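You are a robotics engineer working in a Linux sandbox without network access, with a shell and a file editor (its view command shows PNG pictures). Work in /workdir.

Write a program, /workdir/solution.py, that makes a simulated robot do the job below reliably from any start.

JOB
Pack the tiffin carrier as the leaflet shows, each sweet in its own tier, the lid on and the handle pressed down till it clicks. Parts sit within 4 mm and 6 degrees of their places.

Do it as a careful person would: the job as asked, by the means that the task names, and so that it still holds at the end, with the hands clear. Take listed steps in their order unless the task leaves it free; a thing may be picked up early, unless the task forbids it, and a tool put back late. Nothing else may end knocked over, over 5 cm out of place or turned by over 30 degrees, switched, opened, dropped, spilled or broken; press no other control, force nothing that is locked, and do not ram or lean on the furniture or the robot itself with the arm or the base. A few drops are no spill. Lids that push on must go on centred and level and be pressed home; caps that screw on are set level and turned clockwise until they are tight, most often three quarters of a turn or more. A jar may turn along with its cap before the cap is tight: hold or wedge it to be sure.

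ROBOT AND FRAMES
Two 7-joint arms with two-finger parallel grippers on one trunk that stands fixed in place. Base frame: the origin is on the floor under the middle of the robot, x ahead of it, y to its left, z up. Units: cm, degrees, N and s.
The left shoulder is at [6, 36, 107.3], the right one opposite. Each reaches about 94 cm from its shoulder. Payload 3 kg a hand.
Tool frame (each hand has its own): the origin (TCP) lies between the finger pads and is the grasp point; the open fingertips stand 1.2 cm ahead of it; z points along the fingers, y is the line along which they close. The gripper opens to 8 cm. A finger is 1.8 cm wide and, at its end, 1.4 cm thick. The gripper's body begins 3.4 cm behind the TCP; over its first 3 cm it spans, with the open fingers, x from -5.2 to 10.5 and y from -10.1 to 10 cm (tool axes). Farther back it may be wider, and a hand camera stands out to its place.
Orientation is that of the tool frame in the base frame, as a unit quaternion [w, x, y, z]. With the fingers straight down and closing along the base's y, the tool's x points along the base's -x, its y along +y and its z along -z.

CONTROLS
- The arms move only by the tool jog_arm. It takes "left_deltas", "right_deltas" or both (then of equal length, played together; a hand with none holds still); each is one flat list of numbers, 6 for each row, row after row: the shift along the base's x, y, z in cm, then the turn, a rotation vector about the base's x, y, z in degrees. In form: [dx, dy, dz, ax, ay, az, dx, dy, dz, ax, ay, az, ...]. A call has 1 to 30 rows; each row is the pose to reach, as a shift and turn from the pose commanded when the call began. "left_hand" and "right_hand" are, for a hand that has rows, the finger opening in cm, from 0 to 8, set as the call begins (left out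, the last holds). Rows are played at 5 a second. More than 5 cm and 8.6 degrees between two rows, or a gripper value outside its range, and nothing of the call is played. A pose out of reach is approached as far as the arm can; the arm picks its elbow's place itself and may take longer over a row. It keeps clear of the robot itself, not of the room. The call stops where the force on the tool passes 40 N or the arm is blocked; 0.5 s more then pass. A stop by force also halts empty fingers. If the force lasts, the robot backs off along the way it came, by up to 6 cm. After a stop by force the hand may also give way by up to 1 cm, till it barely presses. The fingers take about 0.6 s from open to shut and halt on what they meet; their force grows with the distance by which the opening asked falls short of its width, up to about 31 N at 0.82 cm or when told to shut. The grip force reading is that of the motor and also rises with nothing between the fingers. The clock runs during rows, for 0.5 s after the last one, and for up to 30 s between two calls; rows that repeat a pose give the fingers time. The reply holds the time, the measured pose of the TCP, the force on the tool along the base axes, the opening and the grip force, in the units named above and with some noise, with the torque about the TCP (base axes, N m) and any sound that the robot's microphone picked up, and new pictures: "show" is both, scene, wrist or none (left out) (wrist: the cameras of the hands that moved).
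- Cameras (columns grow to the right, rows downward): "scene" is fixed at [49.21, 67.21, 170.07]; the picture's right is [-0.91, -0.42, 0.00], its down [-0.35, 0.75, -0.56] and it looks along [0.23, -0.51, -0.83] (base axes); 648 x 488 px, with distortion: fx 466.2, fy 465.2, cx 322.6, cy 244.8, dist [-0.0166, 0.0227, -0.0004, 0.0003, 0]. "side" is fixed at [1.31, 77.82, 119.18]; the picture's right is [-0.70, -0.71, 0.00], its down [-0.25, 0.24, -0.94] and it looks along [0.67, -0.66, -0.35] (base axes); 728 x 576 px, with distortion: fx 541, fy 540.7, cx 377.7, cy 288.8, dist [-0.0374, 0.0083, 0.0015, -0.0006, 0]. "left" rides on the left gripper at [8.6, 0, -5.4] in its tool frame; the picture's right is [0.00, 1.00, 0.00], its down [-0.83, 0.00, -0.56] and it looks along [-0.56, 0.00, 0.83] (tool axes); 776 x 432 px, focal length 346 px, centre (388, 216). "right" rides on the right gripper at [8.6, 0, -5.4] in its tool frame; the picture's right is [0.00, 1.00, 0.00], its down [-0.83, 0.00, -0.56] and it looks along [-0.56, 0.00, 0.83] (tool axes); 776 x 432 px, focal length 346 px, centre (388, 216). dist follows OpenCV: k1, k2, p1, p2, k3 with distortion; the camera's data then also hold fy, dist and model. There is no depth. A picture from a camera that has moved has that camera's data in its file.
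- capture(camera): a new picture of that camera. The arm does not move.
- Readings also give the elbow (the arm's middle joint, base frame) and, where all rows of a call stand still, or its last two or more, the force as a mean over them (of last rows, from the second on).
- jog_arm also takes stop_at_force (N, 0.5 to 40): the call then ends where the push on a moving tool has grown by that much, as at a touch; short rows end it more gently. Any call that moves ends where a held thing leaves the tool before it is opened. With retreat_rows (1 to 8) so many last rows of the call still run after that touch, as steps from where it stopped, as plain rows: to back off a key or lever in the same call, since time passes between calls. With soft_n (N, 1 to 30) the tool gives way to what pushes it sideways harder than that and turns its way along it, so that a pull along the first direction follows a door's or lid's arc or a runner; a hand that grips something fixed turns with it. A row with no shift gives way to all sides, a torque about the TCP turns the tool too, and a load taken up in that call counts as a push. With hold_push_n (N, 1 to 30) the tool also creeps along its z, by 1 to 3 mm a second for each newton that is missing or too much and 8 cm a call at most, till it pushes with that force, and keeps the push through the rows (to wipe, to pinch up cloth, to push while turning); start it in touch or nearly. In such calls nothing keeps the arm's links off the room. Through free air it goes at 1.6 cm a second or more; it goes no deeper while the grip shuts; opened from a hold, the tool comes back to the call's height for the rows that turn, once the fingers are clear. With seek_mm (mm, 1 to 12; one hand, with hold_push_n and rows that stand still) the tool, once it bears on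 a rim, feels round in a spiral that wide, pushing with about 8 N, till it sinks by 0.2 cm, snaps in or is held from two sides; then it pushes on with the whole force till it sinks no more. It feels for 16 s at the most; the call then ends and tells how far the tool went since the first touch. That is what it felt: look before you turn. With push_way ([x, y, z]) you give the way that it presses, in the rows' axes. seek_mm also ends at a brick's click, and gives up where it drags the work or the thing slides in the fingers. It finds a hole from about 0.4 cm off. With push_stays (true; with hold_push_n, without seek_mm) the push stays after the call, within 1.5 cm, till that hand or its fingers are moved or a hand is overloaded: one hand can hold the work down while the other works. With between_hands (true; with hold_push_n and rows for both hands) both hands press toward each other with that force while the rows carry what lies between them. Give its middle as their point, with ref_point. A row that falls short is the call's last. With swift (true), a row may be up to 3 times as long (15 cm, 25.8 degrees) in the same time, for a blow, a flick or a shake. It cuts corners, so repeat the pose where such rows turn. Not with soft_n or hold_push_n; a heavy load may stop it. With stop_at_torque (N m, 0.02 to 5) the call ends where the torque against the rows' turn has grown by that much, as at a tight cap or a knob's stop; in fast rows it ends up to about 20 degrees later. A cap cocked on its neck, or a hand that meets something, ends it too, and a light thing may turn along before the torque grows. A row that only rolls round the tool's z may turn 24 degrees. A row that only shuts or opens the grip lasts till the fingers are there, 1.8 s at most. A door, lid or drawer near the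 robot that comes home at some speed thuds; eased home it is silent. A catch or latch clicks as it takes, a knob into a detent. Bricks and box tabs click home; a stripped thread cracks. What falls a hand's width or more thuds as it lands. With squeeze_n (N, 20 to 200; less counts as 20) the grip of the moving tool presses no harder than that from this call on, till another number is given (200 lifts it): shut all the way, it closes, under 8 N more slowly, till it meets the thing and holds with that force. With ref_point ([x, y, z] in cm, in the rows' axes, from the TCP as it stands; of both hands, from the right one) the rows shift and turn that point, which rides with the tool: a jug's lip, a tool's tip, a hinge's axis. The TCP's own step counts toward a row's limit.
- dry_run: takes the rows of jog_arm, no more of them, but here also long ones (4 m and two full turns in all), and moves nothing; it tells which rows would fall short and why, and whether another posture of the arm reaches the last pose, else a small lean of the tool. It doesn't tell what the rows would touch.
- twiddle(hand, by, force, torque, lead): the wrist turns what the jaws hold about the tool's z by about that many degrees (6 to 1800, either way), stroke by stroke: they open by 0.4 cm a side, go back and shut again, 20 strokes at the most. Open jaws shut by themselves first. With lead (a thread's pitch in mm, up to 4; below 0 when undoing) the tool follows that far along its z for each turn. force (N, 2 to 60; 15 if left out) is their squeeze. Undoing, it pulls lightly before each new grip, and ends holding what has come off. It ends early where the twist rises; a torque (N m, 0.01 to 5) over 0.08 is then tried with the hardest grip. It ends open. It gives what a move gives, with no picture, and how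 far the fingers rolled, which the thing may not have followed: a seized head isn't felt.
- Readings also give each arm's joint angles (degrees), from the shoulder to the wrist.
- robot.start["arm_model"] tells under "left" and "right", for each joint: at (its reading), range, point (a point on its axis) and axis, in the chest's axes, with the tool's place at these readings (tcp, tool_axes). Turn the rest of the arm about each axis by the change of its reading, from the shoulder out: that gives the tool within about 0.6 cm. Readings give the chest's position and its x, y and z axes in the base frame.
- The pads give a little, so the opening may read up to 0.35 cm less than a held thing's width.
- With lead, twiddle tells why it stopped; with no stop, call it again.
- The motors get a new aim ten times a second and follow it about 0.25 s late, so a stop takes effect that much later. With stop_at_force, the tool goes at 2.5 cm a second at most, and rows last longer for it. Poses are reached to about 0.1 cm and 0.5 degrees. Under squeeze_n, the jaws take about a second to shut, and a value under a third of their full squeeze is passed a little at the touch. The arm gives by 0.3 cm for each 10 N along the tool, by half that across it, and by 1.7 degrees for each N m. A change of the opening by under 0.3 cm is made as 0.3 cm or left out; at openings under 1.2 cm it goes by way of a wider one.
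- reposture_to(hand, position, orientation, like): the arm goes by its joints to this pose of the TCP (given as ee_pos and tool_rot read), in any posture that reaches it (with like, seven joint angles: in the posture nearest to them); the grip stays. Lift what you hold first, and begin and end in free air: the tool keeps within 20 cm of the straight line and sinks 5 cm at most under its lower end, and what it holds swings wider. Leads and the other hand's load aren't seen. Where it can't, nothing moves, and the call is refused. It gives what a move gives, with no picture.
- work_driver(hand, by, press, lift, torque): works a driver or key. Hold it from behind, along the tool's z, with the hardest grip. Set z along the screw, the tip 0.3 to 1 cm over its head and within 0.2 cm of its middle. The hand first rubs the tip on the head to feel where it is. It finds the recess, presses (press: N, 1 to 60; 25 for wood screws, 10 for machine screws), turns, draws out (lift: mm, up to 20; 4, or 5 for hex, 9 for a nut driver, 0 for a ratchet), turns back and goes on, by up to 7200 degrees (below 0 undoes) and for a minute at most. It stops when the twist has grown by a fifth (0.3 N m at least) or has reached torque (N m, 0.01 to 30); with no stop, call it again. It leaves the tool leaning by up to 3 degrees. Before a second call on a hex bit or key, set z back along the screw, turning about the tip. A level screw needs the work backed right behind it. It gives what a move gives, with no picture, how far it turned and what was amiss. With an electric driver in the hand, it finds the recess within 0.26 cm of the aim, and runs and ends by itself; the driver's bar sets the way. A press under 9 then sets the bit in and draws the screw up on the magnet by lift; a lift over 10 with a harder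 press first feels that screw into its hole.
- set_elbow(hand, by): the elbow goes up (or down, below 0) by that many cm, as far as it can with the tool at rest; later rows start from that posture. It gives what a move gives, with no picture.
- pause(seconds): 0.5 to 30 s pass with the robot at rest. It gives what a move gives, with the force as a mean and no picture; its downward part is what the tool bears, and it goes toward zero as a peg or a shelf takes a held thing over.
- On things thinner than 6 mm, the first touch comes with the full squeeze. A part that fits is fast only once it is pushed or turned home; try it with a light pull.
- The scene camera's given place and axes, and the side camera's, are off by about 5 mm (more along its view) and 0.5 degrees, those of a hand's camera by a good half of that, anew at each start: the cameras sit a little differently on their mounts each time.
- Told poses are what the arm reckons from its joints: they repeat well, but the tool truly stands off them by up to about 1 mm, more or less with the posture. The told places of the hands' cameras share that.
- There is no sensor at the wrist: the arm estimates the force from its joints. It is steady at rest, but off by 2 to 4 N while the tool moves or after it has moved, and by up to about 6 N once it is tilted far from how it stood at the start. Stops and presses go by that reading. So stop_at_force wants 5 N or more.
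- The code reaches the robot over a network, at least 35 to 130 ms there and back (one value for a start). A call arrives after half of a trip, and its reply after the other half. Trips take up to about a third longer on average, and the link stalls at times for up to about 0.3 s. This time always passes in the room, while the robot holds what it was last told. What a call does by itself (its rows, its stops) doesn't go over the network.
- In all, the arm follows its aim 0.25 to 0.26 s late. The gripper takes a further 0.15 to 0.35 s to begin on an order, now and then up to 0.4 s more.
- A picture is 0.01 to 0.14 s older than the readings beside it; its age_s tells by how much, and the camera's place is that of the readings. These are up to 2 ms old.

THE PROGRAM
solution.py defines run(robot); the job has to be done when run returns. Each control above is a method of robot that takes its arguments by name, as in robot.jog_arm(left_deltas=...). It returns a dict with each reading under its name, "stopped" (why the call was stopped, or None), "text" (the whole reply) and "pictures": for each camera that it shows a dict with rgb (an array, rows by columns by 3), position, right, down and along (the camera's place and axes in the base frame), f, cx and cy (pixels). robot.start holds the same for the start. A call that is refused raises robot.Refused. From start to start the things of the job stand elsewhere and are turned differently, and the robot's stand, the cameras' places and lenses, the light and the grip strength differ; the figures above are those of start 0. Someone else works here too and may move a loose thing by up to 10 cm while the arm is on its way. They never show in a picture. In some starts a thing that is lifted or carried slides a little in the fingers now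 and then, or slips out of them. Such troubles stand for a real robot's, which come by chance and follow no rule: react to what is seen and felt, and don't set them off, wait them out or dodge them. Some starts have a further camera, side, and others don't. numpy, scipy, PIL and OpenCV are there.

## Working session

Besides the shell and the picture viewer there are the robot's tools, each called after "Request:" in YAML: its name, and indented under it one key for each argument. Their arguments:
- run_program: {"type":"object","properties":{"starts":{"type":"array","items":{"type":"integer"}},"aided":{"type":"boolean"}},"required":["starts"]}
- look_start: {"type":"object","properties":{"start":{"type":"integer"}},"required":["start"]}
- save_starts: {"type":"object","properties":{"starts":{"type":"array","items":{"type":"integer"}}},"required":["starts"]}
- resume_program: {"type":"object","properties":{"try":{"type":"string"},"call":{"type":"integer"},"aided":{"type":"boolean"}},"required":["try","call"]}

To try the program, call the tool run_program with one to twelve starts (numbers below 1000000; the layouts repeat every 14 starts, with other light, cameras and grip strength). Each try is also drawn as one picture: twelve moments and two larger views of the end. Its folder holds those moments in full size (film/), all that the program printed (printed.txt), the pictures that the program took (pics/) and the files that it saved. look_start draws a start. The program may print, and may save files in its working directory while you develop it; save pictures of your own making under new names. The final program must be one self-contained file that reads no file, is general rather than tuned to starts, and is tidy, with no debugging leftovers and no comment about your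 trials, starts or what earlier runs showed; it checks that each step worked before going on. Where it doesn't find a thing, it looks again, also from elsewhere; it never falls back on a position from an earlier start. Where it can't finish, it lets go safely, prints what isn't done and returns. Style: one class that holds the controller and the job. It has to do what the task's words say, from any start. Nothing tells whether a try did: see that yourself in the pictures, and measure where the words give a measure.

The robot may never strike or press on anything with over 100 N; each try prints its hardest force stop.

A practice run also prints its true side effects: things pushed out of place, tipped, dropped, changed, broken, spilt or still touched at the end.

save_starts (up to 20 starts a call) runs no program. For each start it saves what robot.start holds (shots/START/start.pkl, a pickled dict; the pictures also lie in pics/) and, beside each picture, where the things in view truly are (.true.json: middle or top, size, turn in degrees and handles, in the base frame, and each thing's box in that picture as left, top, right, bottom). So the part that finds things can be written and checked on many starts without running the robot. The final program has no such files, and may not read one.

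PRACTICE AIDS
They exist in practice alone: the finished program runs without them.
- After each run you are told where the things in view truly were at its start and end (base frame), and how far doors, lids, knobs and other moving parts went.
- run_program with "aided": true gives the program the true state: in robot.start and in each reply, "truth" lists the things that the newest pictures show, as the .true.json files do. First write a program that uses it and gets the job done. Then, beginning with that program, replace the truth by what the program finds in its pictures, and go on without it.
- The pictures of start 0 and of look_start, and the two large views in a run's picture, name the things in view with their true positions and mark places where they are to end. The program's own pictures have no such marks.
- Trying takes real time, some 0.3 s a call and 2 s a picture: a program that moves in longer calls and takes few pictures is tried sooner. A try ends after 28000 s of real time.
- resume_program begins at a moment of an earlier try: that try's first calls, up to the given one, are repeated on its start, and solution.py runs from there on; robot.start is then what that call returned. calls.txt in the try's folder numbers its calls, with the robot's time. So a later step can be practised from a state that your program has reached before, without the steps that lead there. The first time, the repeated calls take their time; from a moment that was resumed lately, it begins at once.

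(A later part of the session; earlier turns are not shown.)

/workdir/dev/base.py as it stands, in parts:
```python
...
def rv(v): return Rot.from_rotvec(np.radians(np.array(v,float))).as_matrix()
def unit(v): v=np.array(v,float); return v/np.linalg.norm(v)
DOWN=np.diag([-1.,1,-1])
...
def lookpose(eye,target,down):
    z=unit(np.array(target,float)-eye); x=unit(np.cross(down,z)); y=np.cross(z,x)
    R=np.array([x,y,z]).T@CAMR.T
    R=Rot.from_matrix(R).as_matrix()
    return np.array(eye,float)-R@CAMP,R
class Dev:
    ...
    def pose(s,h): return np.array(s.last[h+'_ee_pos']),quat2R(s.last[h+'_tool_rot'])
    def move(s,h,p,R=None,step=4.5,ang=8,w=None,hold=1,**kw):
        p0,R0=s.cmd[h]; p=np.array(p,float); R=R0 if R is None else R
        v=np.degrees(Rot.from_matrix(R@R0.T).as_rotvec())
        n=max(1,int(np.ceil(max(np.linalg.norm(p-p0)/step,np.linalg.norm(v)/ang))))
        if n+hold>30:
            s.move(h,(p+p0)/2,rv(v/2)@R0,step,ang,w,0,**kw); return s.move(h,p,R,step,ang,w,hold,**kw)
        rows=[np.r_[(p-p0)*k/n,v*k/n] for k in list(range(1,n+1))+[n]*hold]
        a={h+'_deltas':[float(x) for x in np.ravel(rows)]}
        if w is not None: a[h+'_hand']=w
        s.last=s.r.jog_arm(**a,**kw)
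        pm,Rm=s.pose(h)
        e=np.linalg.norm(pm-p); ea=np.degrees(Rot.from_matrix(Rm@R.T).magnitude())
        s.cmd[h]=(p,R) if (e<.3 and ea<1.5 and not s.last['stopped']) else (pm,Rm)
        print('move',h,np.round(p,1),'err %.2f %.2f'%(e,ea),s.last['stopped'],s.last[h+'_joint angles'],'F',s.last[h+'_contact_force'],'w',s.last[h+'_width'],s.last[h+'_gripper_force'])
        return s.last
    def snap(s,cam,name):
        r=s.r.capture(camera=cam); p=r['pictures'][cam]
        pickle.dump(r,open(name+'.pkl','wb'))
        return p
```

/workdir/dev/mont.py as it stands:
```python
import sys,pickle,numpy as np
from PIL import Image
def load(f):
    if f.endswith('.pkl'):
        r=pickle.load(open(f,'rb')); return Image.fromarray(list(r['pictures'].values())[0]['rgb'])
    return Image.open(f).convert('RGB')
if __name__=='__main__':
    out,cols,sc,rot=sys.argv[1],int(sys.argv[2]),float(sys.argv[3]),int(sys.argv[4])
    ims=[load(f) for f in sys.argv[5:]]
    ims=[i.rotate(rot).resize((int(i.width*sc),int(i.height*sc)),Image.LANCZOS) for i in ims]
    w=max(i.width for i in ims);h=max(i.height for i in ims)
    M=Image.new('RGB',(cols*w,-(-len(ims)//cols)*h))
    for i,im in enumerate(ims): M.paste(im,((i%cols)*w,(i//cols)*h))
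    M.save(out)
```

View /tmp/a.png

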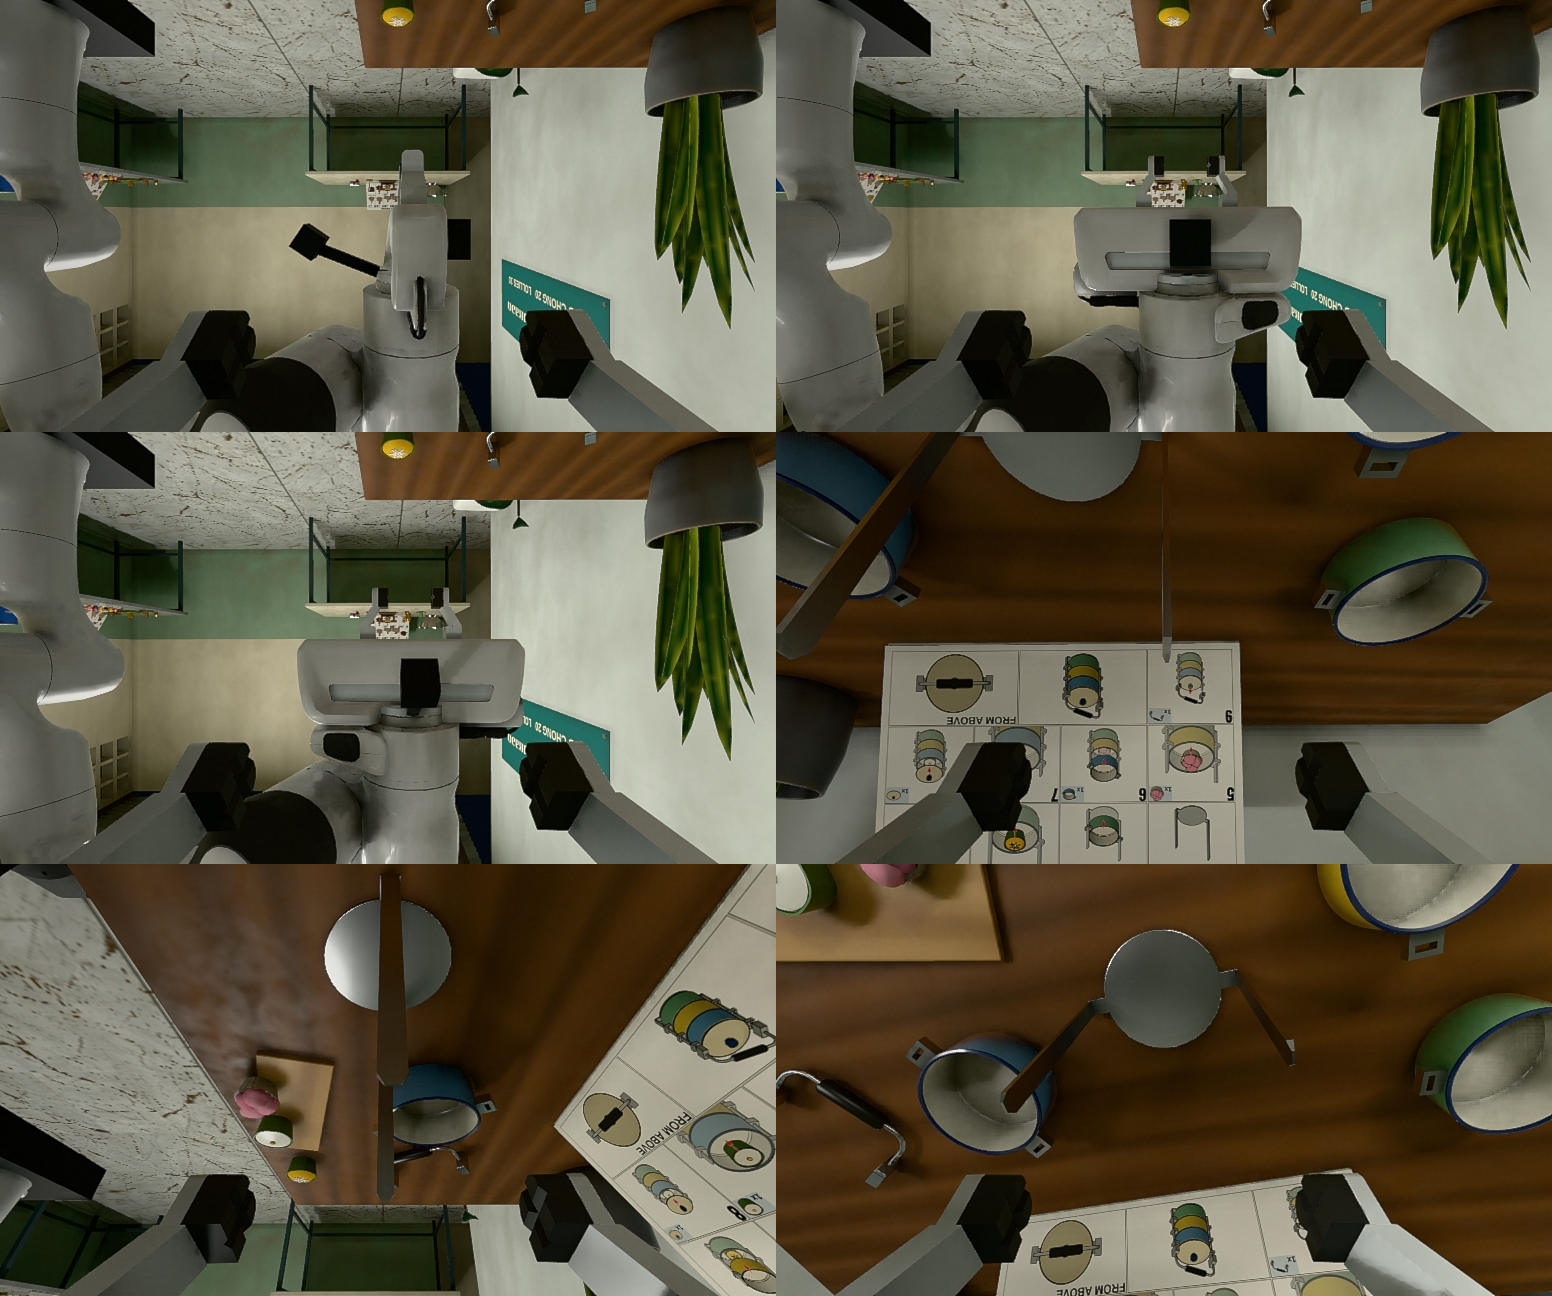

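View /tmp/b.png

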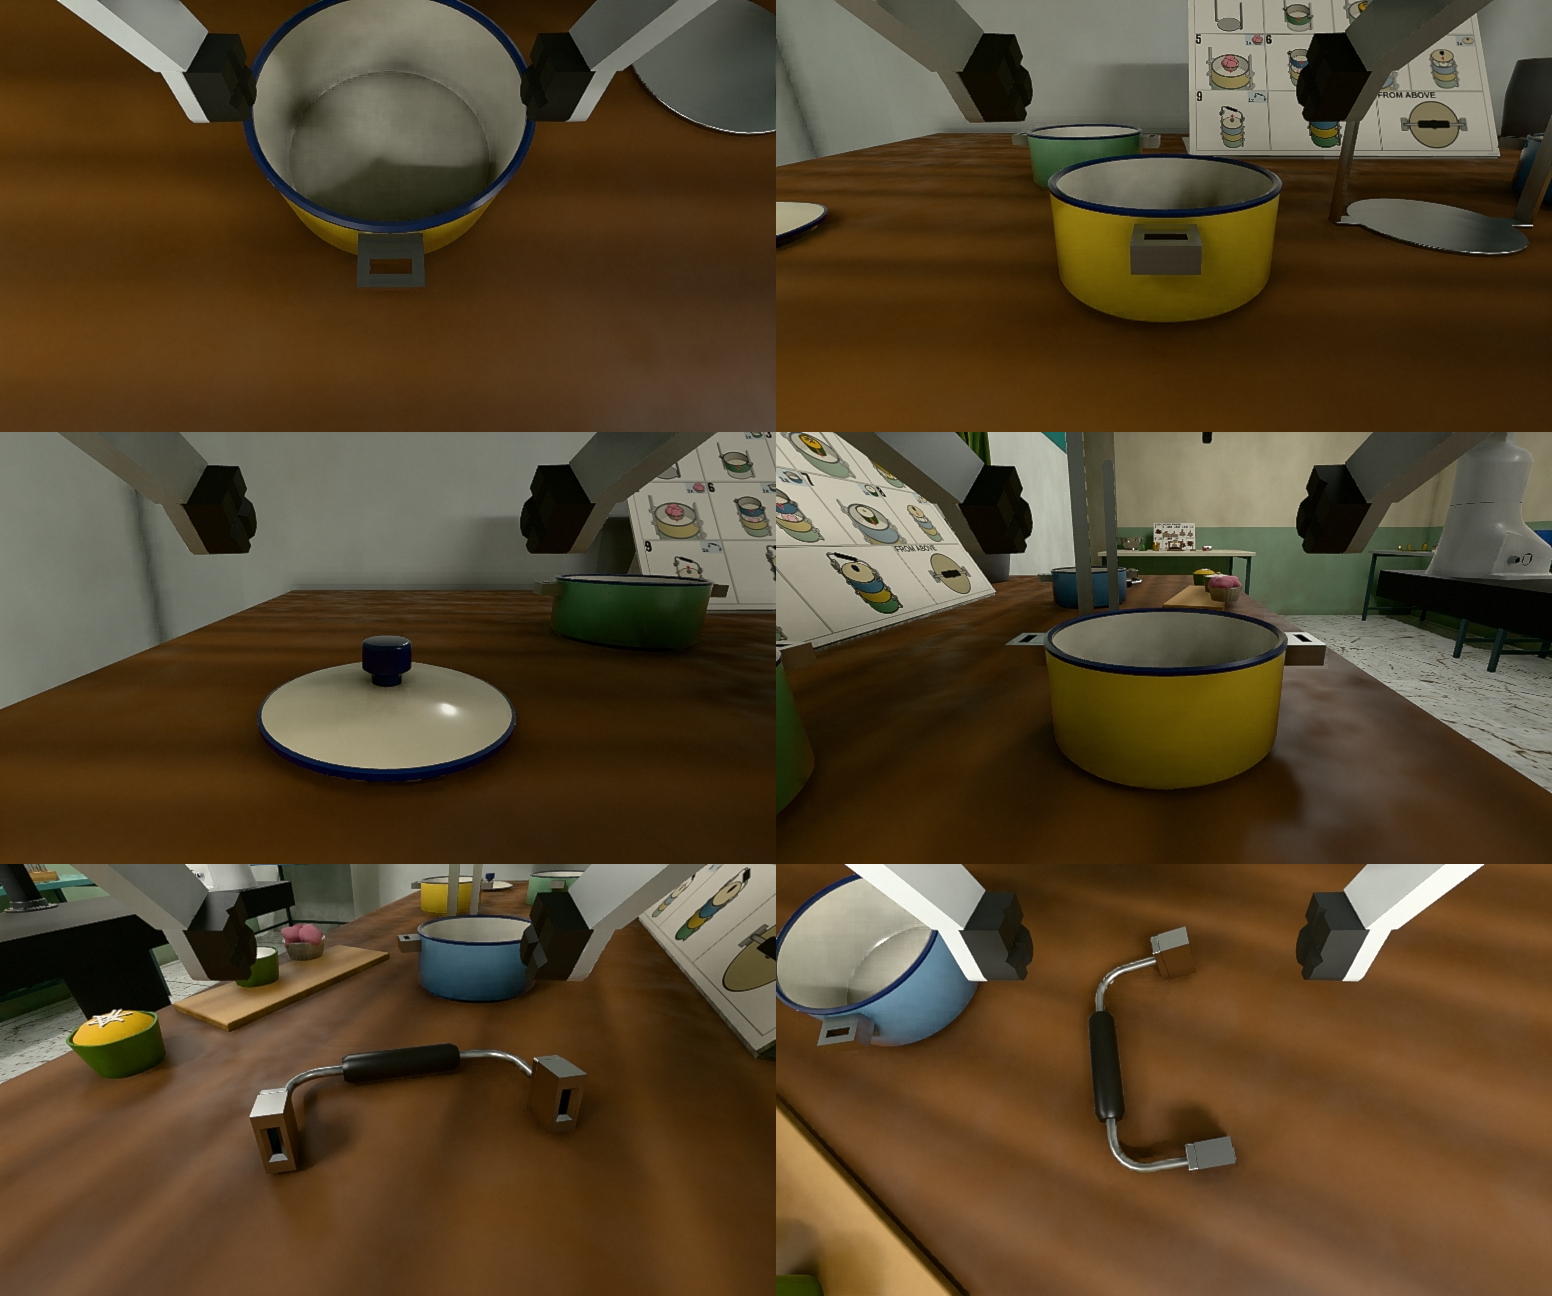

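```bash
cd /workdir; cat > dev/meas.py <<'EOF'
import pickle,numpy as np,cv2
def L(f): 
    r=pickle.load(open(f,'rb')); p=list(r['pictures'].values())[0]; p['r']=r; return p
def proj(p,X):
    d=np.asarray(X,float)-p['position']; z=d@p['along']
    return np.stack([p['cx']+p['f']*(d@p['right'])/z,p['cy']+p['f']*(d@p['down'])/z],-1)
def ortho(p,o,ex,ey,xr,yr,s=60,gain=1,grid=1):
    xs=np.arange(xr[0],xr[1],1/s); ys=np.arange(yr[1],yr[0],-1/s)
    X=np.array(o,float)+xs[None,:,None]*np.array(ex,float)+ys[:,None,None]*np.array(ey,float)
    uv=(proj(p,X)-.5).astype(np.float32)
    im=cv2.remap(p['rgb'],uv[...,0],uv[...,1],cv2.INTER_CUBIC)
    im=np.clip(255*(im/255.*gain)**.7,0,255).astype(np.uint8)
    ov=im.copy()
    for x in np.arange(np.ceil(xr[0]/grid)*grid,xr[1],grid):
        c=int(round((x-xr[0])*s)); cv2.line(ov,(c,0),(c,im.shape[0]),(0,255,255),1); cv2.putText(im,'%g'%x,(c+2,12),0,.4,(255,255,0))
    for y in np.arange(np.ceil(yr[0]/grid)*grid,yr[1],grid):
        c=int(round((yr[1]-y)*s)); cv2.line(ov,(0,c),(im.shape[1],c),(0,255,255),1); cv2.putText(im,'%g'%y,(2,c-2),0,.4,(255,255,0))
    return cv2.addWeighted(im,.75,ov,.25,0)
def tile(ims,out,W=1500):
    x=y=h=0; pos=[]
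    for i in ims:
        if x+i.shape[1]>W: x=0;y+=h+4;h=0
        pos.append((x,y)); x+=i.shape[1]+4; h=max(h,i.shape[0])
    M=np.zeros((y+h,max(p[0]+i.shape[1] for p,i in zip(pos,ims)),3),np.uint8)
    for (x,y),i in zip(pos,ims): M[y:y+i.shape[0],x:x+i.shape[1]]=i
    cv2.imwrite(out,M[...,::-1])
EOF
cat > /tmp/m.py <<'EOF'
import sys; sys.path.insert(0,'/workdir/dev')
from meas import *
R='runs/003_start0/'
a=np.radians(-92); ex=np.array([np.cos(a),np.sin(a),0]); ey=np.array([-np.sin(a),np.cos(a),0])
ims=[ortho(L(R+'lug3.pkl'),[69.9,22.8,72],[1,0,0],[0,0,1],(-8,8),(-1,7),60,1.5),
 ortho(L(R+'lug1.pkl'),[69.9,22.8,76.6],[0,1,0],[1,0,0],(-2.5,2.5),(-8,-4),100,1.5),
 ortho(L(R+'lug2.pkl'),[69.9-7.25,22.8,72],[0,1,0],[0,0,1],(-2.5,2.5),(2.5,6.5),80,1.5),
 ortho(L(R+'tip2.pkl'),np.array([76.3,3.9,72])-6.6*ex,ey,[0,0,1],(-2,2),(15,19),80,2),
 ortho(L(R+'lid2.pkl'),[72.7,51.1,72],[0,1,0],[0,0,1],(-6,6),(-1,4.5),60,2),
 ortho(L(R+'tip3.pkl'),[76.3,3.9,72.2],ex,ey,(-8,8),(-6,6),40,2),
 ortho(L(R+'handle4.pkl'),[81.3,-33.6,73.3],[np.cos(np.radians(-150)),np.sin(np.radians(-150)),0],[.495,-.857,.139],(-8,8),(-5,5),50,1),
]
tile(ims,'/tmp/a.png',1550)
EOF
python3 /tmp/m.py
```

```text
(no output)
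```

View /tmp/a.png

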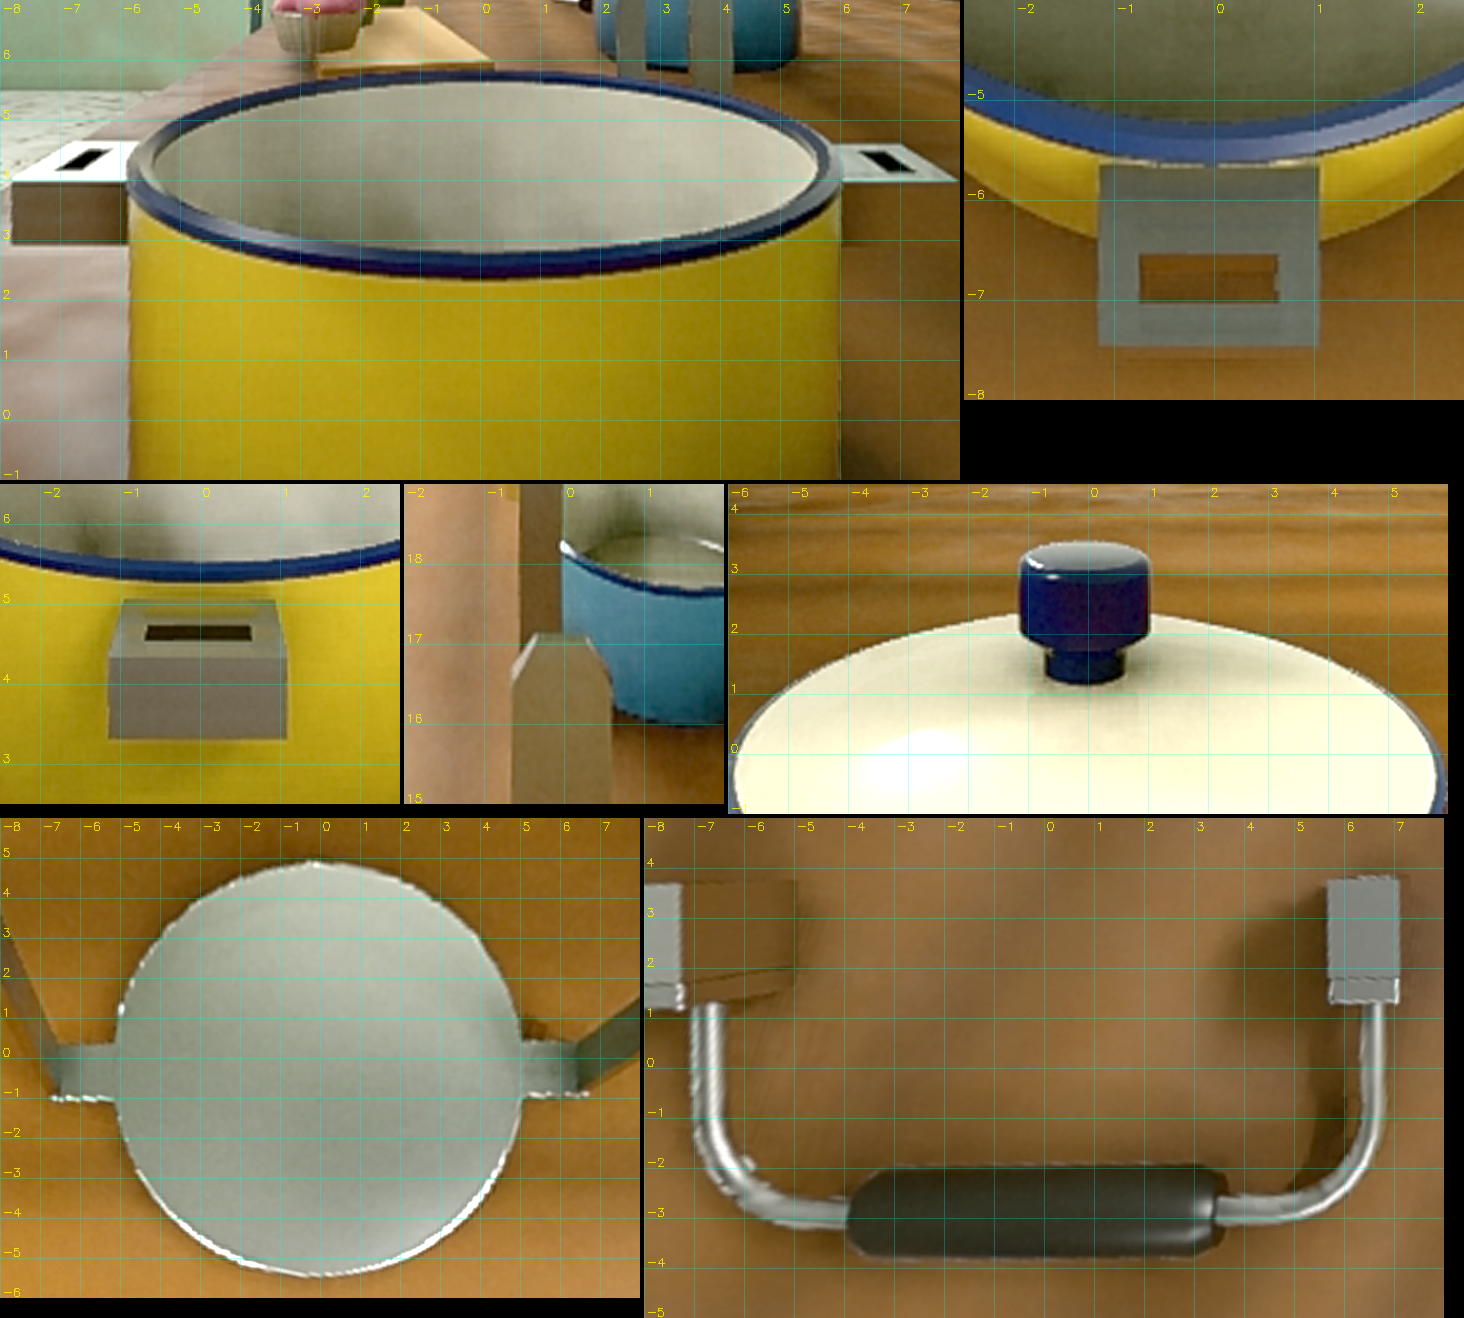

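```bash
cd /workdir; python3 - <<'EOF'
s=open('dev/base.py').read()
s=s.replace("print('move',h,np.round(p,1),'err %.2f %.2f'%(e,ea),s.last['stopped'],s.last[h+'_joint angles'],'F',s.last[h+'_contact_force'],'w',s.last[h+'_width'],s.last[h+'_gripper_force'])",
"if e>.3 or ea>1.5 or s.last['stopped'] or w is not None or kw: print(h[0],np.round(pm,2),'err %.2f %.1f'%(e,ea),s.last['stopped'],'F',s.last[h+'_contact_force'],'w',w,s.last[h+'_width'],s.last[h+'_gripper_force'],{k:v for k,v in s.last.items() if 'sound' in k})")
s+='''    def true(s,name,cam='scene'):
        r=s.r.capture(camera=cam)
        for t in r['truth']:
            if name in t['name']: print('  T',t['name'],t['centre'],t['yaw'],t['tilt']); return t
    def look(s,h,eye,t,name,down=(1,0,.5)):
        s.move(h,*lookpose(np.array(eye,float),t,np.array(down,float))); s.snap(h,name)
'''
open('dev/base.py','w').write(s)
EOF
cat dev/base.py > solution.py; cat >> solution.py <<'EOF'
def run(robot):
    d=Dev(robot)
    d.move('left',[69.9,28.15,90],DOWN,w=3)
    d.move('left',[69.9,28.15,76.0]); d.snap('left','pre')
    d.move('left',[69.9,28.15,76.0],w=0,hold=5); d.snap('left','grip'); d.true('yellow')
    d.move('left',[69.9,28.15,88],step=2);d.snap('left','lift'); d.true('yellow')
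    print(robot.pause(seconds=1)['text'][:200])
    d.move('left',[66,5,112])
    d.move('left',[66,5,112],rv([-50,0,0])@DOWN); d.true('yellow')
    d.look('right',[60,-19,106],[64,-2,113],'under',(0,0,1))
    d.move('right',[55,-25,100],DOWN)
    d.move('left',[66,5,112],DOWN); d.true('yellow')
    d.move('left',[66,42,90],DOWN)
    d.move('left',[64,42,78],DOWN)
    d.move('left',[64,42,75.5],DOWN,stop_at_force=5)
    d.move('left',d.cmd['left'][0],DOWN,w=3,hold=4)
    d.move('left',[64,42,100],DOWN)
    # frame
    d.move('left',[76.53,10.5,100],rv([0,0,-2])@DOWN)
    d.move('left',[76.53,10.5,87.5]);  d.snap('left','fpre')
    d.move('left',[76.53,10.5,87.5],w=0,hold=5); d.true('frame')
    d.move('left',[76.53,10.5,89]); d.true('frame')
    d.move('left',[68,22,89],rv([0,0,-50])@DOWN,step=2,ang=4); d.true('frame')
    d.move('left',[68,22,87],stop_at_force=5)
    d.move('left',d.cmd['left'][0],w=3,hold=4)
    d.move('left',[68,22,100]); d.true('frame')
    # sweet
    d.move('right',[60.8,-21,90],rv([0,0,-60])@DOWN)
    d.move('right',[60.8,-21,75.0],w=7)
    for w in (5.9,5.5,5.15,4.8,4.45):
        d.move('right',[60.8,-21,75.0],w=w,hold=5)
    d.snap('right','sw')
    d.move('right',[60.8,-21,80]); d.true('coconut','right')
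    d.move('right',[60.8,-21,75.0]);d.move('right',[60.8,-21,75.0],w=7,hold=4)
    d.move('right',[60.8,-21,90]); d.snap('right','sw2')
EOF
```

```text
(no output)
```

Request:
run_program:
  starts: [0]
  aided: true

```text
start 0: the program ran to its end; ended at 69 s after 50 calls; force stops 0; side effects: none; picture: runs/004_start0/film.png
truly, at the start (base frame, cm): tiffin frame middle [76.3, 3.9, 80.7], turned -92.0 degrees; green tiffin tier middle [88.2, 30.6, 74.6], turned -96.0 degrees; palm cake middle [61.5, -35.6, 73.6], turned 131.0 degrees; yellow tiffin tier middle [69.9, 22.8, 74.6], turned -180.0 degrees; cotton cake middle [61.1, -12.4, 74.4], turned 113.0 degrees; blue tiffin tier middle [81.3, -14.1, 74.6], turned -152.0 degrees; coconut custard middle [60.8, -21.0, 74.4], turned 173.0 degrees; tiffin lid middle [72.7, 51.1, 73.8], turned -52.0 degrees; tiffin handle middle [81.3, -33.6, 73.3], turned -150.0 degrees; sweets board middle [63.6, -18.4, 72.4], turned -104.0 degrees
truly, at the end (base frame, cm): tiffin frame middle [62.9, 17.9, 80.7], turned -140.0 degrees; green tiffin tier middle [88.2, 30.6, 74.6], turned -96.0 degrees; palm cake middle [61.5, -35.6, 73.6], turned 131.0 degrees; yellow tiffin tier middle [64.0, 36.7, 74.6], turned 179.0 degrees; cotton cake middle [61.1, -12.4, 74.4], turned 113.0 degrees; blue tiffin tier middle [81.3, -14.1, 74.6], turned -152.0 degrees; coconut custard middle [60.7, -21.0, 74.4], turned 173.0 degrees; tiffin lid middle [72.7, 51.1, 73.8], turned -52.0 degrees; tiffin handle middle [81.3, -33.6, 73.3], turned -150.0 degrees; sweets board middle [63.6, -18.4, 72.4], turned -104.0 degrees
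l [69.82 28.19 89.97] err 0.09 0.0 None F [-1.3, 0.4, -0.4] w 3 2.99 0.1 {}
l [69.88 28.14 76.  ] err 0.02 0.3 None F [-0.5, -0.3, -0.5] w 0 0.41 31.5 {}
  T yellow tiffin tier [69.9, 22.8, 74.6] 180.0 0
  T yellow tiffin tier [69.8, 22.8, 86.6] 180.0 1
time_s: 10.5
left_ee_pos: [69.85, 28.13, 88.01]
left_tool_rot: [0.0, 0.0, 1.0, 0.002]
left_contact_force: [-1.0, 0.4, -3.2]
left_mean force: [-0.89, 0.37, -3.21]
left_moment: [0.01, -0.43, -0.2]
left_
  T yellow tiffin tier [66.0, 0.5, 115.2] -180.0 49
  T yellow tiffin tier [66.0, -0.3, 110.6] 180.0 1
l [64.04 42.05 75.99] err 0.49 0.4 stopped in row 2 (left hand): the force on the tool changed by as much as was asked; the commanded pose now lies on the row's line, as far along as the tool got F [-0.5, 0.0, -0.6] w None 0.41 31.4 {}
l [64.04 42.03 75.99] err 0.02 0.1 None F [-0.5, -0.4, -1.4] w 3 3.02 0.1 {}
l [76.53 10.53 87.47] err 0.04 0.1 None F [-1.0, 1.1, 0.5] w 0 0.29 31.5 {}
  T tiffin frame [76.2, 3.9, 80.8] -92.0 0
  T tiffin frame [76.3, 3.9, 82.2] -92.0 0
  T tiffin frame [62.8, 17.9, 82.2] -140.0 0
l [68.05 22.05 87.5 ] err 0.50 0.2 stopped in row 2 (left hand): the force on the tool changed by as much as was asked; the commanded pose now lies on the row's line, as far along as the tool got F [-0.9, 0.8, -0.1] w None 0.29 31.3 {}
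l [68.05 22.05 87.49] err 0.01 0.1 None F [-1.1, 0.6, 0.2] w 3 2.99 0.1 {}
  T tiffin frame [62.9, 17.9, 80.7] -140.0 0
r [ 60.75 -21.02  75.02] err 0.06 0.3 None F [0.2, 0.6, 0.9] w 7 6.99 0.0 {}
r [ 60.76 -21.02  75.04] err 0.06 0.3 None F [0.2, 0.6, 0.8] w 5.9 5.89 0.2 {}
r [ 60.76 -21.01  75.04] err 0.06 0.3 None F [0.2, 0.6, 0.8] w 5.5 5.51 0.0 {}
r [ 60.76 -21.01  75.04] err 0.06 0.3 None F [0.2, 0.7, 0.8] w 5.15 5.19 0.0 {}
r [ 60.76 -21.01  75.04] err 0.06 0.3 None F [0.3, 0.6, 0.9] w 4.8 4.84 1.5 {}
r [ 60.76 -21.01  75.05] err 0.06 0.3 None F [0.3, 0.7, 1.1] w 4.45 4.52 2.6 {}
  T coconut custard [60.8, -21.1, 79.4] 173.0 0
r [ 60.74 -20.99  75.02] err 0.06 0.3 None F [0.8, -1.3, 1.2] w 7 7.02 0.1 {}
```

```bash
cd /workdir; R=runs/004_start0; python3 dev/mont.py /tmp/a.png 2 1 0 $R/pre.pkl $R/lift.pkl $R/under.pkl $R/fpre.pkl $R/sw.pkl $R/sw2.pkl
```

```text
(no output)
```

View /tmp/a.png

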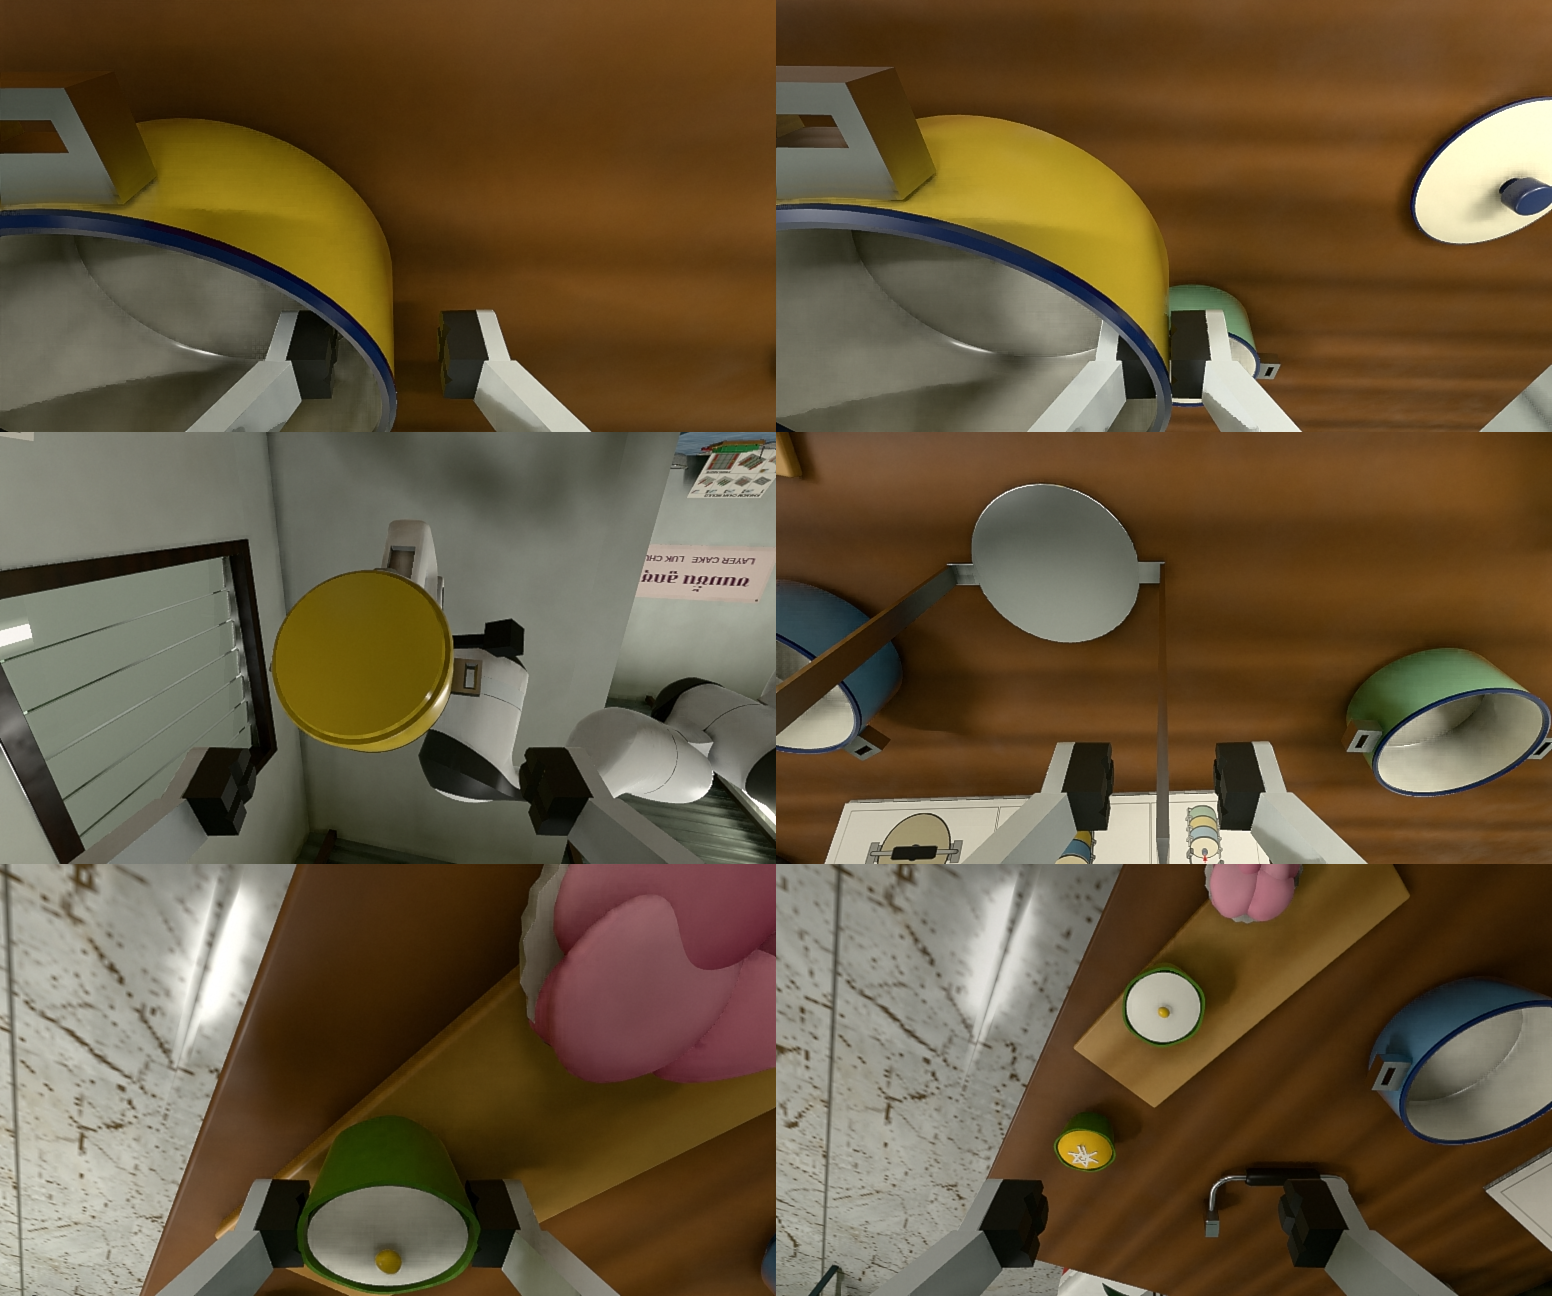

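```bash
cd /workdir; cat dev/base.py > solution.py; cat >> solution.py <<'EOF'
def fr(x,z):
    x=unit(x); z=unit(z); return np.array([x,np.cross(z,x),z]).T
def run(robot):
    d=Dev(robot)
    Y=lambda a: rv([0,0,a])@DOWN
    # tier with a radial error
    F=np.array([62.9,17.9]); u=np.array([.766,.643]); v=np.array([-.643,.766])
    d.move('left',[64,31.35,96],Y(-1),w=2.5); d.move('left',[64,31.35,76]); d.move('left',[64,31.35,76],w=0,hold=4)
    d.move('left',[64,31.35,95]); g=F-5.35*v+.25*u
    d.move('left',[*g,95],Y(40)); d.move('left',[*g,91],hold=2); d.snap('left','hover')
    for z in (89.5,88,84,79,75.5):
        r=d.move('left',[*g,z],stop_at_force=6,hold=2)
        if z in (88,79): d.true('frame')
        if r['stopped']: break
    d.snap('left','seated'); d.snap('side','seated2')
    d.move('left',d.pose('left')[0],w=2,hold=3); d.move('left',[*g,100]); d.true('frame'); d.true('yellow')
    # handle
    hx=np.array([-.866,-.5,0]); dd=np.array([.495,-.857,.139]); c=np.array([81.3,-33.6,73.3])
    R=fr([.5,-.866,0],[0,0,-1]); p=c+6.6*hx+2.5*dd; p[2]=74.2
    d.move('right',[70,-35,92],Y(20),w=4); d.move('right',p+[0,0,10],R); d.move('right',p); d.snap('right','hpre')
    d.move('right',p,w=0,hold=4); d.move('right',p+[0,0,20]); d.true('handle','right')
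    H=fr(hx,-dd); o=c+3.75*dd
    Hl=R.T@H; ol=R.T@(o-p)
    H2=fr([-1,0,0],[0,.66,.75]); o2=np.array([62,-4,98.])
    R2=H2@Hl.T; p2=o2-R2@ol
    d.move('right',p2+[0,-10,0],R2); d.move('right',p2); d.true('handle')
    G=o2+6.6*H2[:,2]; RL=fr([-1,0,0],-H2[:,2])
    d.move('left',[62,22,112],DOWN,w=5); d.move('left',G+9*H2[:,2],RL,hold=2); d.snap('left','ho1')
    d.move('left',G,hold=2,step=2); d.snap('left','ho2'); d.snap('side','ho3')
    d.move('left',G,w=0,hold=5); d.move('right',p2,w=4,hold=4); d.move('right',p2-12*R2[:,2]); d.move('right',[55,-35,105],Y(20))
    d.move('left',[*F,103],Y(40),hold=2); d.snap('left','hin'); d.true('handle')
    d.move('left',[*F,97],hold=2); d.snap('left','hin2')
    r=d.move('left',[*F,92],stop_at_force=6); print(r['text'][:150])
    z=d.pose('left')[0][2]
    for k in range(1,9):
        r=d.move('left',[*F,z-.2*k],hold=2,show='none')
        s=[l for l in r['text'].split('\n') if 'click' in l or 'sound' in l]
        if s or r['stopped']: print(s); break
    d.true('handle'); d.snap('side','done')
EOF
```

```text
(no output)
```

Request:
resume_program:
  try: "004_start0"
  call: 50
  aided: true

```text
start 0: the program ran to its end; ended at 136 s after 53 calls; force stops 0; side effects: none; picture: runs/005_start0/film.png
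truly, at the start (base frame, cm): tiffin frame middle [76.3, 3.9, 80.7], turned -92.0 degrees; green tiffin tier middle [88.2, 30.6, 74.6], turned -96.0 degrees; palm cake middle [61.5, -35.6, 73.6], turned 131.0 degrees; yellow tiffin tier middle [69.9, 22.8, 74.6], turned -180.0 degrees; cotton cake middle [61.1, -12.4, 74.4], turned 113.0 degrees; blue tiffin tier middle [81.3, -14.1, 74.6], turned -152.0 degrees; coconut custard middle [60.8, -21.0, 74.4], turned 173.0 degrees; tiffin lid middle [72.7, 51.1, 73.8], turned -52.0 degrees; tiffin handle middle [81.3, -33.6, 73.3], turned -150.0 degrees; sweets board middle [63.6, -18.4, 72.4], turned -104.0 degrees
truly, at the end (base frame, cm): tiffin frame middle [63.0, 17.9, 80.7], turned -140.0 degrees; green tiffin tier middle [88.2, 30.6, 74.6], turned -96.0 degrees; palm cake middle [61.5, -35.6, 73.6], turned 131.0 degrees; yellow tiffin tier middle [63.1, 17.9, 74.9], turned -140.0 degrees; cotton cake middle [61.1, -12.4, 74.4], turned 113.0 degrees; blue tiffin tier middle [81.3, -14.1, 74.6], turned -152.0 degrees; coconut custard middle [60.7, -21.0, 74.4], turned 173.0 degrees; tiffin lid middle [72.7, 51.1, 73.8], turned -52.0 degrees; tiffin handle middle [63.0, 17.9, 91.5], turned -140.0 degrees; sweets board middle [63.6, -18.4, 72.4], turned -104.0 degrees
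l [63.99 31.35 95.97] err 0.03 0.3 None F [-1.3, -1.7, 0.2] w 2.5 2.49 0.0 {}
l [64.02 31.4  75.98] err 0.06 0.4 None F [-1.8, 1.7, 1.1] w 0 0.41 31.0 {}
l [66.53 13.95 89.48] err 0.02 0.3 None F [-1.4, 0.4, -1.7] w None 0.41 31.3 {}
l [66.51 13.97 88.  ] err 0.02 0.3 None F [-0.1, 0.3, -1.1] w None 0.41 31.0 {}
  T tiffin frame [63.0, 18.0, 80.7] -140.0 0
l [66.54 13.94 83.98] err 0.03 0.3 None F [-0.8, 0.0, -1.7] w None 0.41 31.2 {}
l [66.59 13.94 78.95] err 0.08 0.3 None F [-1.3, -1.1, -1.5] w None 0.41 30.8 {}
  T tiffin frame [63.1, 18.1, 80.7] -141.0 0
l [66.63 13.97 76.28] err 0.79 0.4 stopped in row 2 (left hand): the force on the tool changed by as much as was asked; the commanded pose now lies on the row's line, as far along as the tool got F [-1.0, 0.6, 0.1] w None 0.41 30.9 {}
l [66.62 13.96 76.27] err 0.02 0.1 None F [-1.0, 0.3, 0.1] w 2 2.0 0.1 {}
  T tiffin frame [63.1, 18.1, 80.7] -141.0 0
  T yellow tiffin tier [63.2, 18.1, 74.9] -141.0 0
r [ 69.98 -34.98  91.98] err 0.03 0.1 None F [-0.7, -0.9, 1.2] w 4 4.0 0.0 {}
r [ 76.78 -39.08  74.18] err 0.06 0.3 None F [0.9, -1.3, 0.2] w 0 1.3 31.5 {}
  T tiffin handle [81.2, -33.7, 93.3] -150.0 98
  T tiffin handle [62.0, -1.5, 100.8] -180.0 41
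l [ 62.    21.98 112.03] err 0.04 0.3 None F [-2.3, 0.5, -0.2] w 5 5.02 0.1 {}
l [ 61.94   0.36 102.95] err 0.06 0.1 None F [-1.8, 0.9, -0.2] w 0 1.71 31.7 {}
r [55.39 -3.63 99.26] err 0.02 0.1 None F [3.5, -3.9, -1.7] w 4 4.0 0.0 {}
  T tiffin handle [62.9, 17.9, 100.0] -140.0 0
l [62.95 17.92 94.52] err 2.52 0.2 stopped in row 2 (left hand): the force on the tool changed by as much as was asked; the commanded pose now lies on the row's line, as far along as the tool got F [-0.6, 0.8, 0.6] w None 1.71 31.0 {}
time_s: 130.7
left_ee_pos: [62.95, 17.92, 94.52]
left_tool_rot: [-0.001, -0.343, 0.939, 0.0]
left_contact_force: [-0.6, 0.8, 0.6]
left_moment: [0.09, 
l [62.92 17.92 94.52] err 0.20 0.1 None F [0.1, 1.5, 3.0] w None 1.71 31.2 {}
l [62.92 17.91 94.51] err 0.39 0.2 None F [0.0, 1.7, 6.9] w None 1.71 31.6 {}
l [62.96 17.92 94.39] err 0.47 0.3 None F [-3.8, 3.1, 16.9] w None 1.71 31.1 {}
l [62.98 17.9  94.37] err 0.65 0.6 None F [-5.9, 4.2, 29.7] w None 1.71 31.3 {}
l [62.69 17.84 91.9 ] err 1.63 0.9 stopped in row 3 (left hand): the held thing left the tool; the commanded pose is now the measured one F [0.1, 0.7, -1.1] w None 0.0 24.0 {}
[]
  T tiffin handle [63.0, 17.9, 91.5] -140.0 0
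```

```bash
cd /workdir; R=runs/005_start0; python3 dev/mont.py /tmp/a.png 2 1 0 $R/hover.pkl $R/hpre.pkl $R/ho1.pkl $R/ho2.pkl $R/hin.pkl $R/hin2.pkl; tail -3 $R/calls.txt
cat dev/base.py > solution.py; cat >> solution.py <<'EOF'
def run(robot):
    d=Dev(robot)
    F=np.array([63.0,17.9])
    d.move('left',d.pose('left')[0],w=4,hold=3)
    d.move('left',[*F,100]); d.move('left',[*F,100],w=0,hold=3)
    r=d.move('left',[*F,94],stop_at_force=6)
    z=d.pose('left')[0][2]
    for k in range(1,9):
        d.cmd['left']=(np.array([*F,z-.2*(k-1)]),d.cmd['left'][1])
        r=d.move('left',[*F,z-.2*k],hold=2,show='none')
        s=[l for l in r['text'].split('\n') if 'click' in l or 'sound' in l]
        if s or r['stopped']: print(s,list(r)); break
    d.move('left',[*F,100]); d.true('handle'); d.snap('side','done')
    d.move('left',[*F,100],w=4);d.move('left',[*F,94.2]);d.move('left',[*F,94.2],w=0,hold=4);d.move('left',[*F,95.2],stop_at_force=6); d.true('handle'); d.true('frame')
    d.move('left',[*F,94.2],stop_at_force=6);d.move('left',[*F,94.2],w=4,hold=4);d.move('left',[*F,104])
EOF
```

```text
101 136.3 s jog_arm
102 136.4 s capture
103 136.4 s capture
```

Request:
resume_program:
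  try: "005_start0"
  call: 103
  aided: true

```text
start 0: the program ran to its end; ended at 164 s after 24 calls; force stops 0; side effects: none; picture: runs/006_start0/film.png
truly, at the start (base frame, cm): tiffin frame middle [76.3, 3.9, 80.7], turned -92.0 degrees; green tiffin tier middle [88.2, 30.6, 74.6], turned -96.0 degrees; palm cake middle [61.5, -35.6, 73.6], turned 131.0 degrees; yellow tiffin tier middle [69.9, 22.8, 74.6], turned -180.0 degrees; cotton cake middle [61.1, -12.4, 74.4], turned 113.0 degrees; blue tiffin tier middle [81.3, -14.1, 74.6], turned -152.0 degrees; coconut custard middle [60.8, -21.0, 74.4], turned 173.0 degrees; tiffin lid middle [72.7, 51.1, 73.8], turned -52.0 degrees; tiffin handle middle [81.3, -33.6, 73.3], turned -150.0 degrees; sweets board middle [63.6, -18.4, 72.4], turned -104.0 degrees
truly, at the end (base frame, cm): tiffin frame middle [63.0, 17.9, 80.7], turned -140.0 degrees; green tiffin tier middle [88.2, 30.6, 74.6], turned -96.0 degrees; palm cake middle [61.5, -35.6, 73.6], turned 131.0 degrees; yellow tiffin tier middle [63.1, 18.0, 74.9], turned -140.0 degrees; cotton cake middle [61.1, -12.4, 74.4], turned 113.0 degrees; blue tiffin tier middle [81.3, -14.1, 74.6], turned -152.0 degrees; coconut custard middle [60.7, -21.0, 74.4], turned 173.0 degrees; tiffin lid middle [72.7, 51.1, 73.8], turned -52.0 degrees; tiffin handle middle [63.0, 17.9, 91.5], turned -140.0 degrees; sweets board middle [63.6, -18.4, 72.4], turned -104.0 degrees
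l [62.66 17.86 91.95] err 0.01 0.0 None F [-0.8, 0.9, -1.3] w 4 4.0 0.1 {}
l [ 62.99  17.91 100.  ] err 0.01 0.0 None F [-1.5, -0.5, -0.1] w 0 0.0 24.2 {}
l [63.04 17.89 96.44] err 2.44 0.0 stopped in row 2 (left hand): the force on the tool changed by as much as was asked; the commanded pose now lies on the row's line, as far along as the tool got F [-1.0, 0.0, 0.5] w None 0.0 24.2 {}
l [63.04 17.88 96.42] err 0.19 0.1 None F [-2.0, 0.4, 3.6] w None 0.0 24.1 {}
l [63.05 17.87 96.41] err 0.37 0.1 None F [-3.0, 0.7, 7.9] w None 0.0 23.5 {}
l [63.08 17.86 96.4 ] err 0.57 0.1 None F [-3.8, 1.0, 11.3] w None 0.0 24.4 {}
l [63.09 17.85 96.4 ] err 0.77 0.0 None F [-4.9, 1.4, 16.1] w None 0.0 25.0 {}
l [63.07 17.86 96.4 ] err 0.96 0.2 None F [-3.3, 1.0, 19.2] w None 0.0 24.4 {}
l [63.08 17.85 96.39] err 1.15 0.0 None F [-3.9, 1.5, 23.0] w None 0.0 23.9 {}
l [63.09 17.84 96.39] err 1.35 0.1 None F [-5.6, 1.5, 25.7] w None 0.0 24.4 {}
l [63.11 17.84 96.4 ] err 1.57 0.0 None F [-6.6, 2.1, 29.8] w None 0.0 24.4 {}
l [62.92 17.95 98.39] err 1.61 0.5 None F [-0.7, -0.3, -0.2] w None 0.0 23.8 {}
  T tiffin handle [63.0, 17.9, 91.5] -140.0 0
l [ 62.96  17.85 100.01] err 0.06 0.0 None F [-1.0, -1.3, -1.0] w 4 4.0 0.1 {}
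l [62.97 17.85 94.27] err 0.09 0.0 None F [-0.5, -0.6, -0.3] w 0 1.71 31.6 {}
l [62.96 17.9  95.24] err 0.06 0.0 None F [-0.6, 0.3, -4.3] w None 1.71 30.9 {}
  T tiffin handle [63.0, 17.9, 92.5] -140.0 0
  T tiffin frame [63.0, 17.9, 81.7] -140.0 0
l [62.96 17.88 94.24] err 0.06 0.0 None F [-1.1, 0.1, -2.7] w None 1.71 31.1 {}
l [62.96 17.88 94.24] err 0.06 0.0 None F [-0.9, 0.1, -0.5] w 4 4.0 0.0 {}
```

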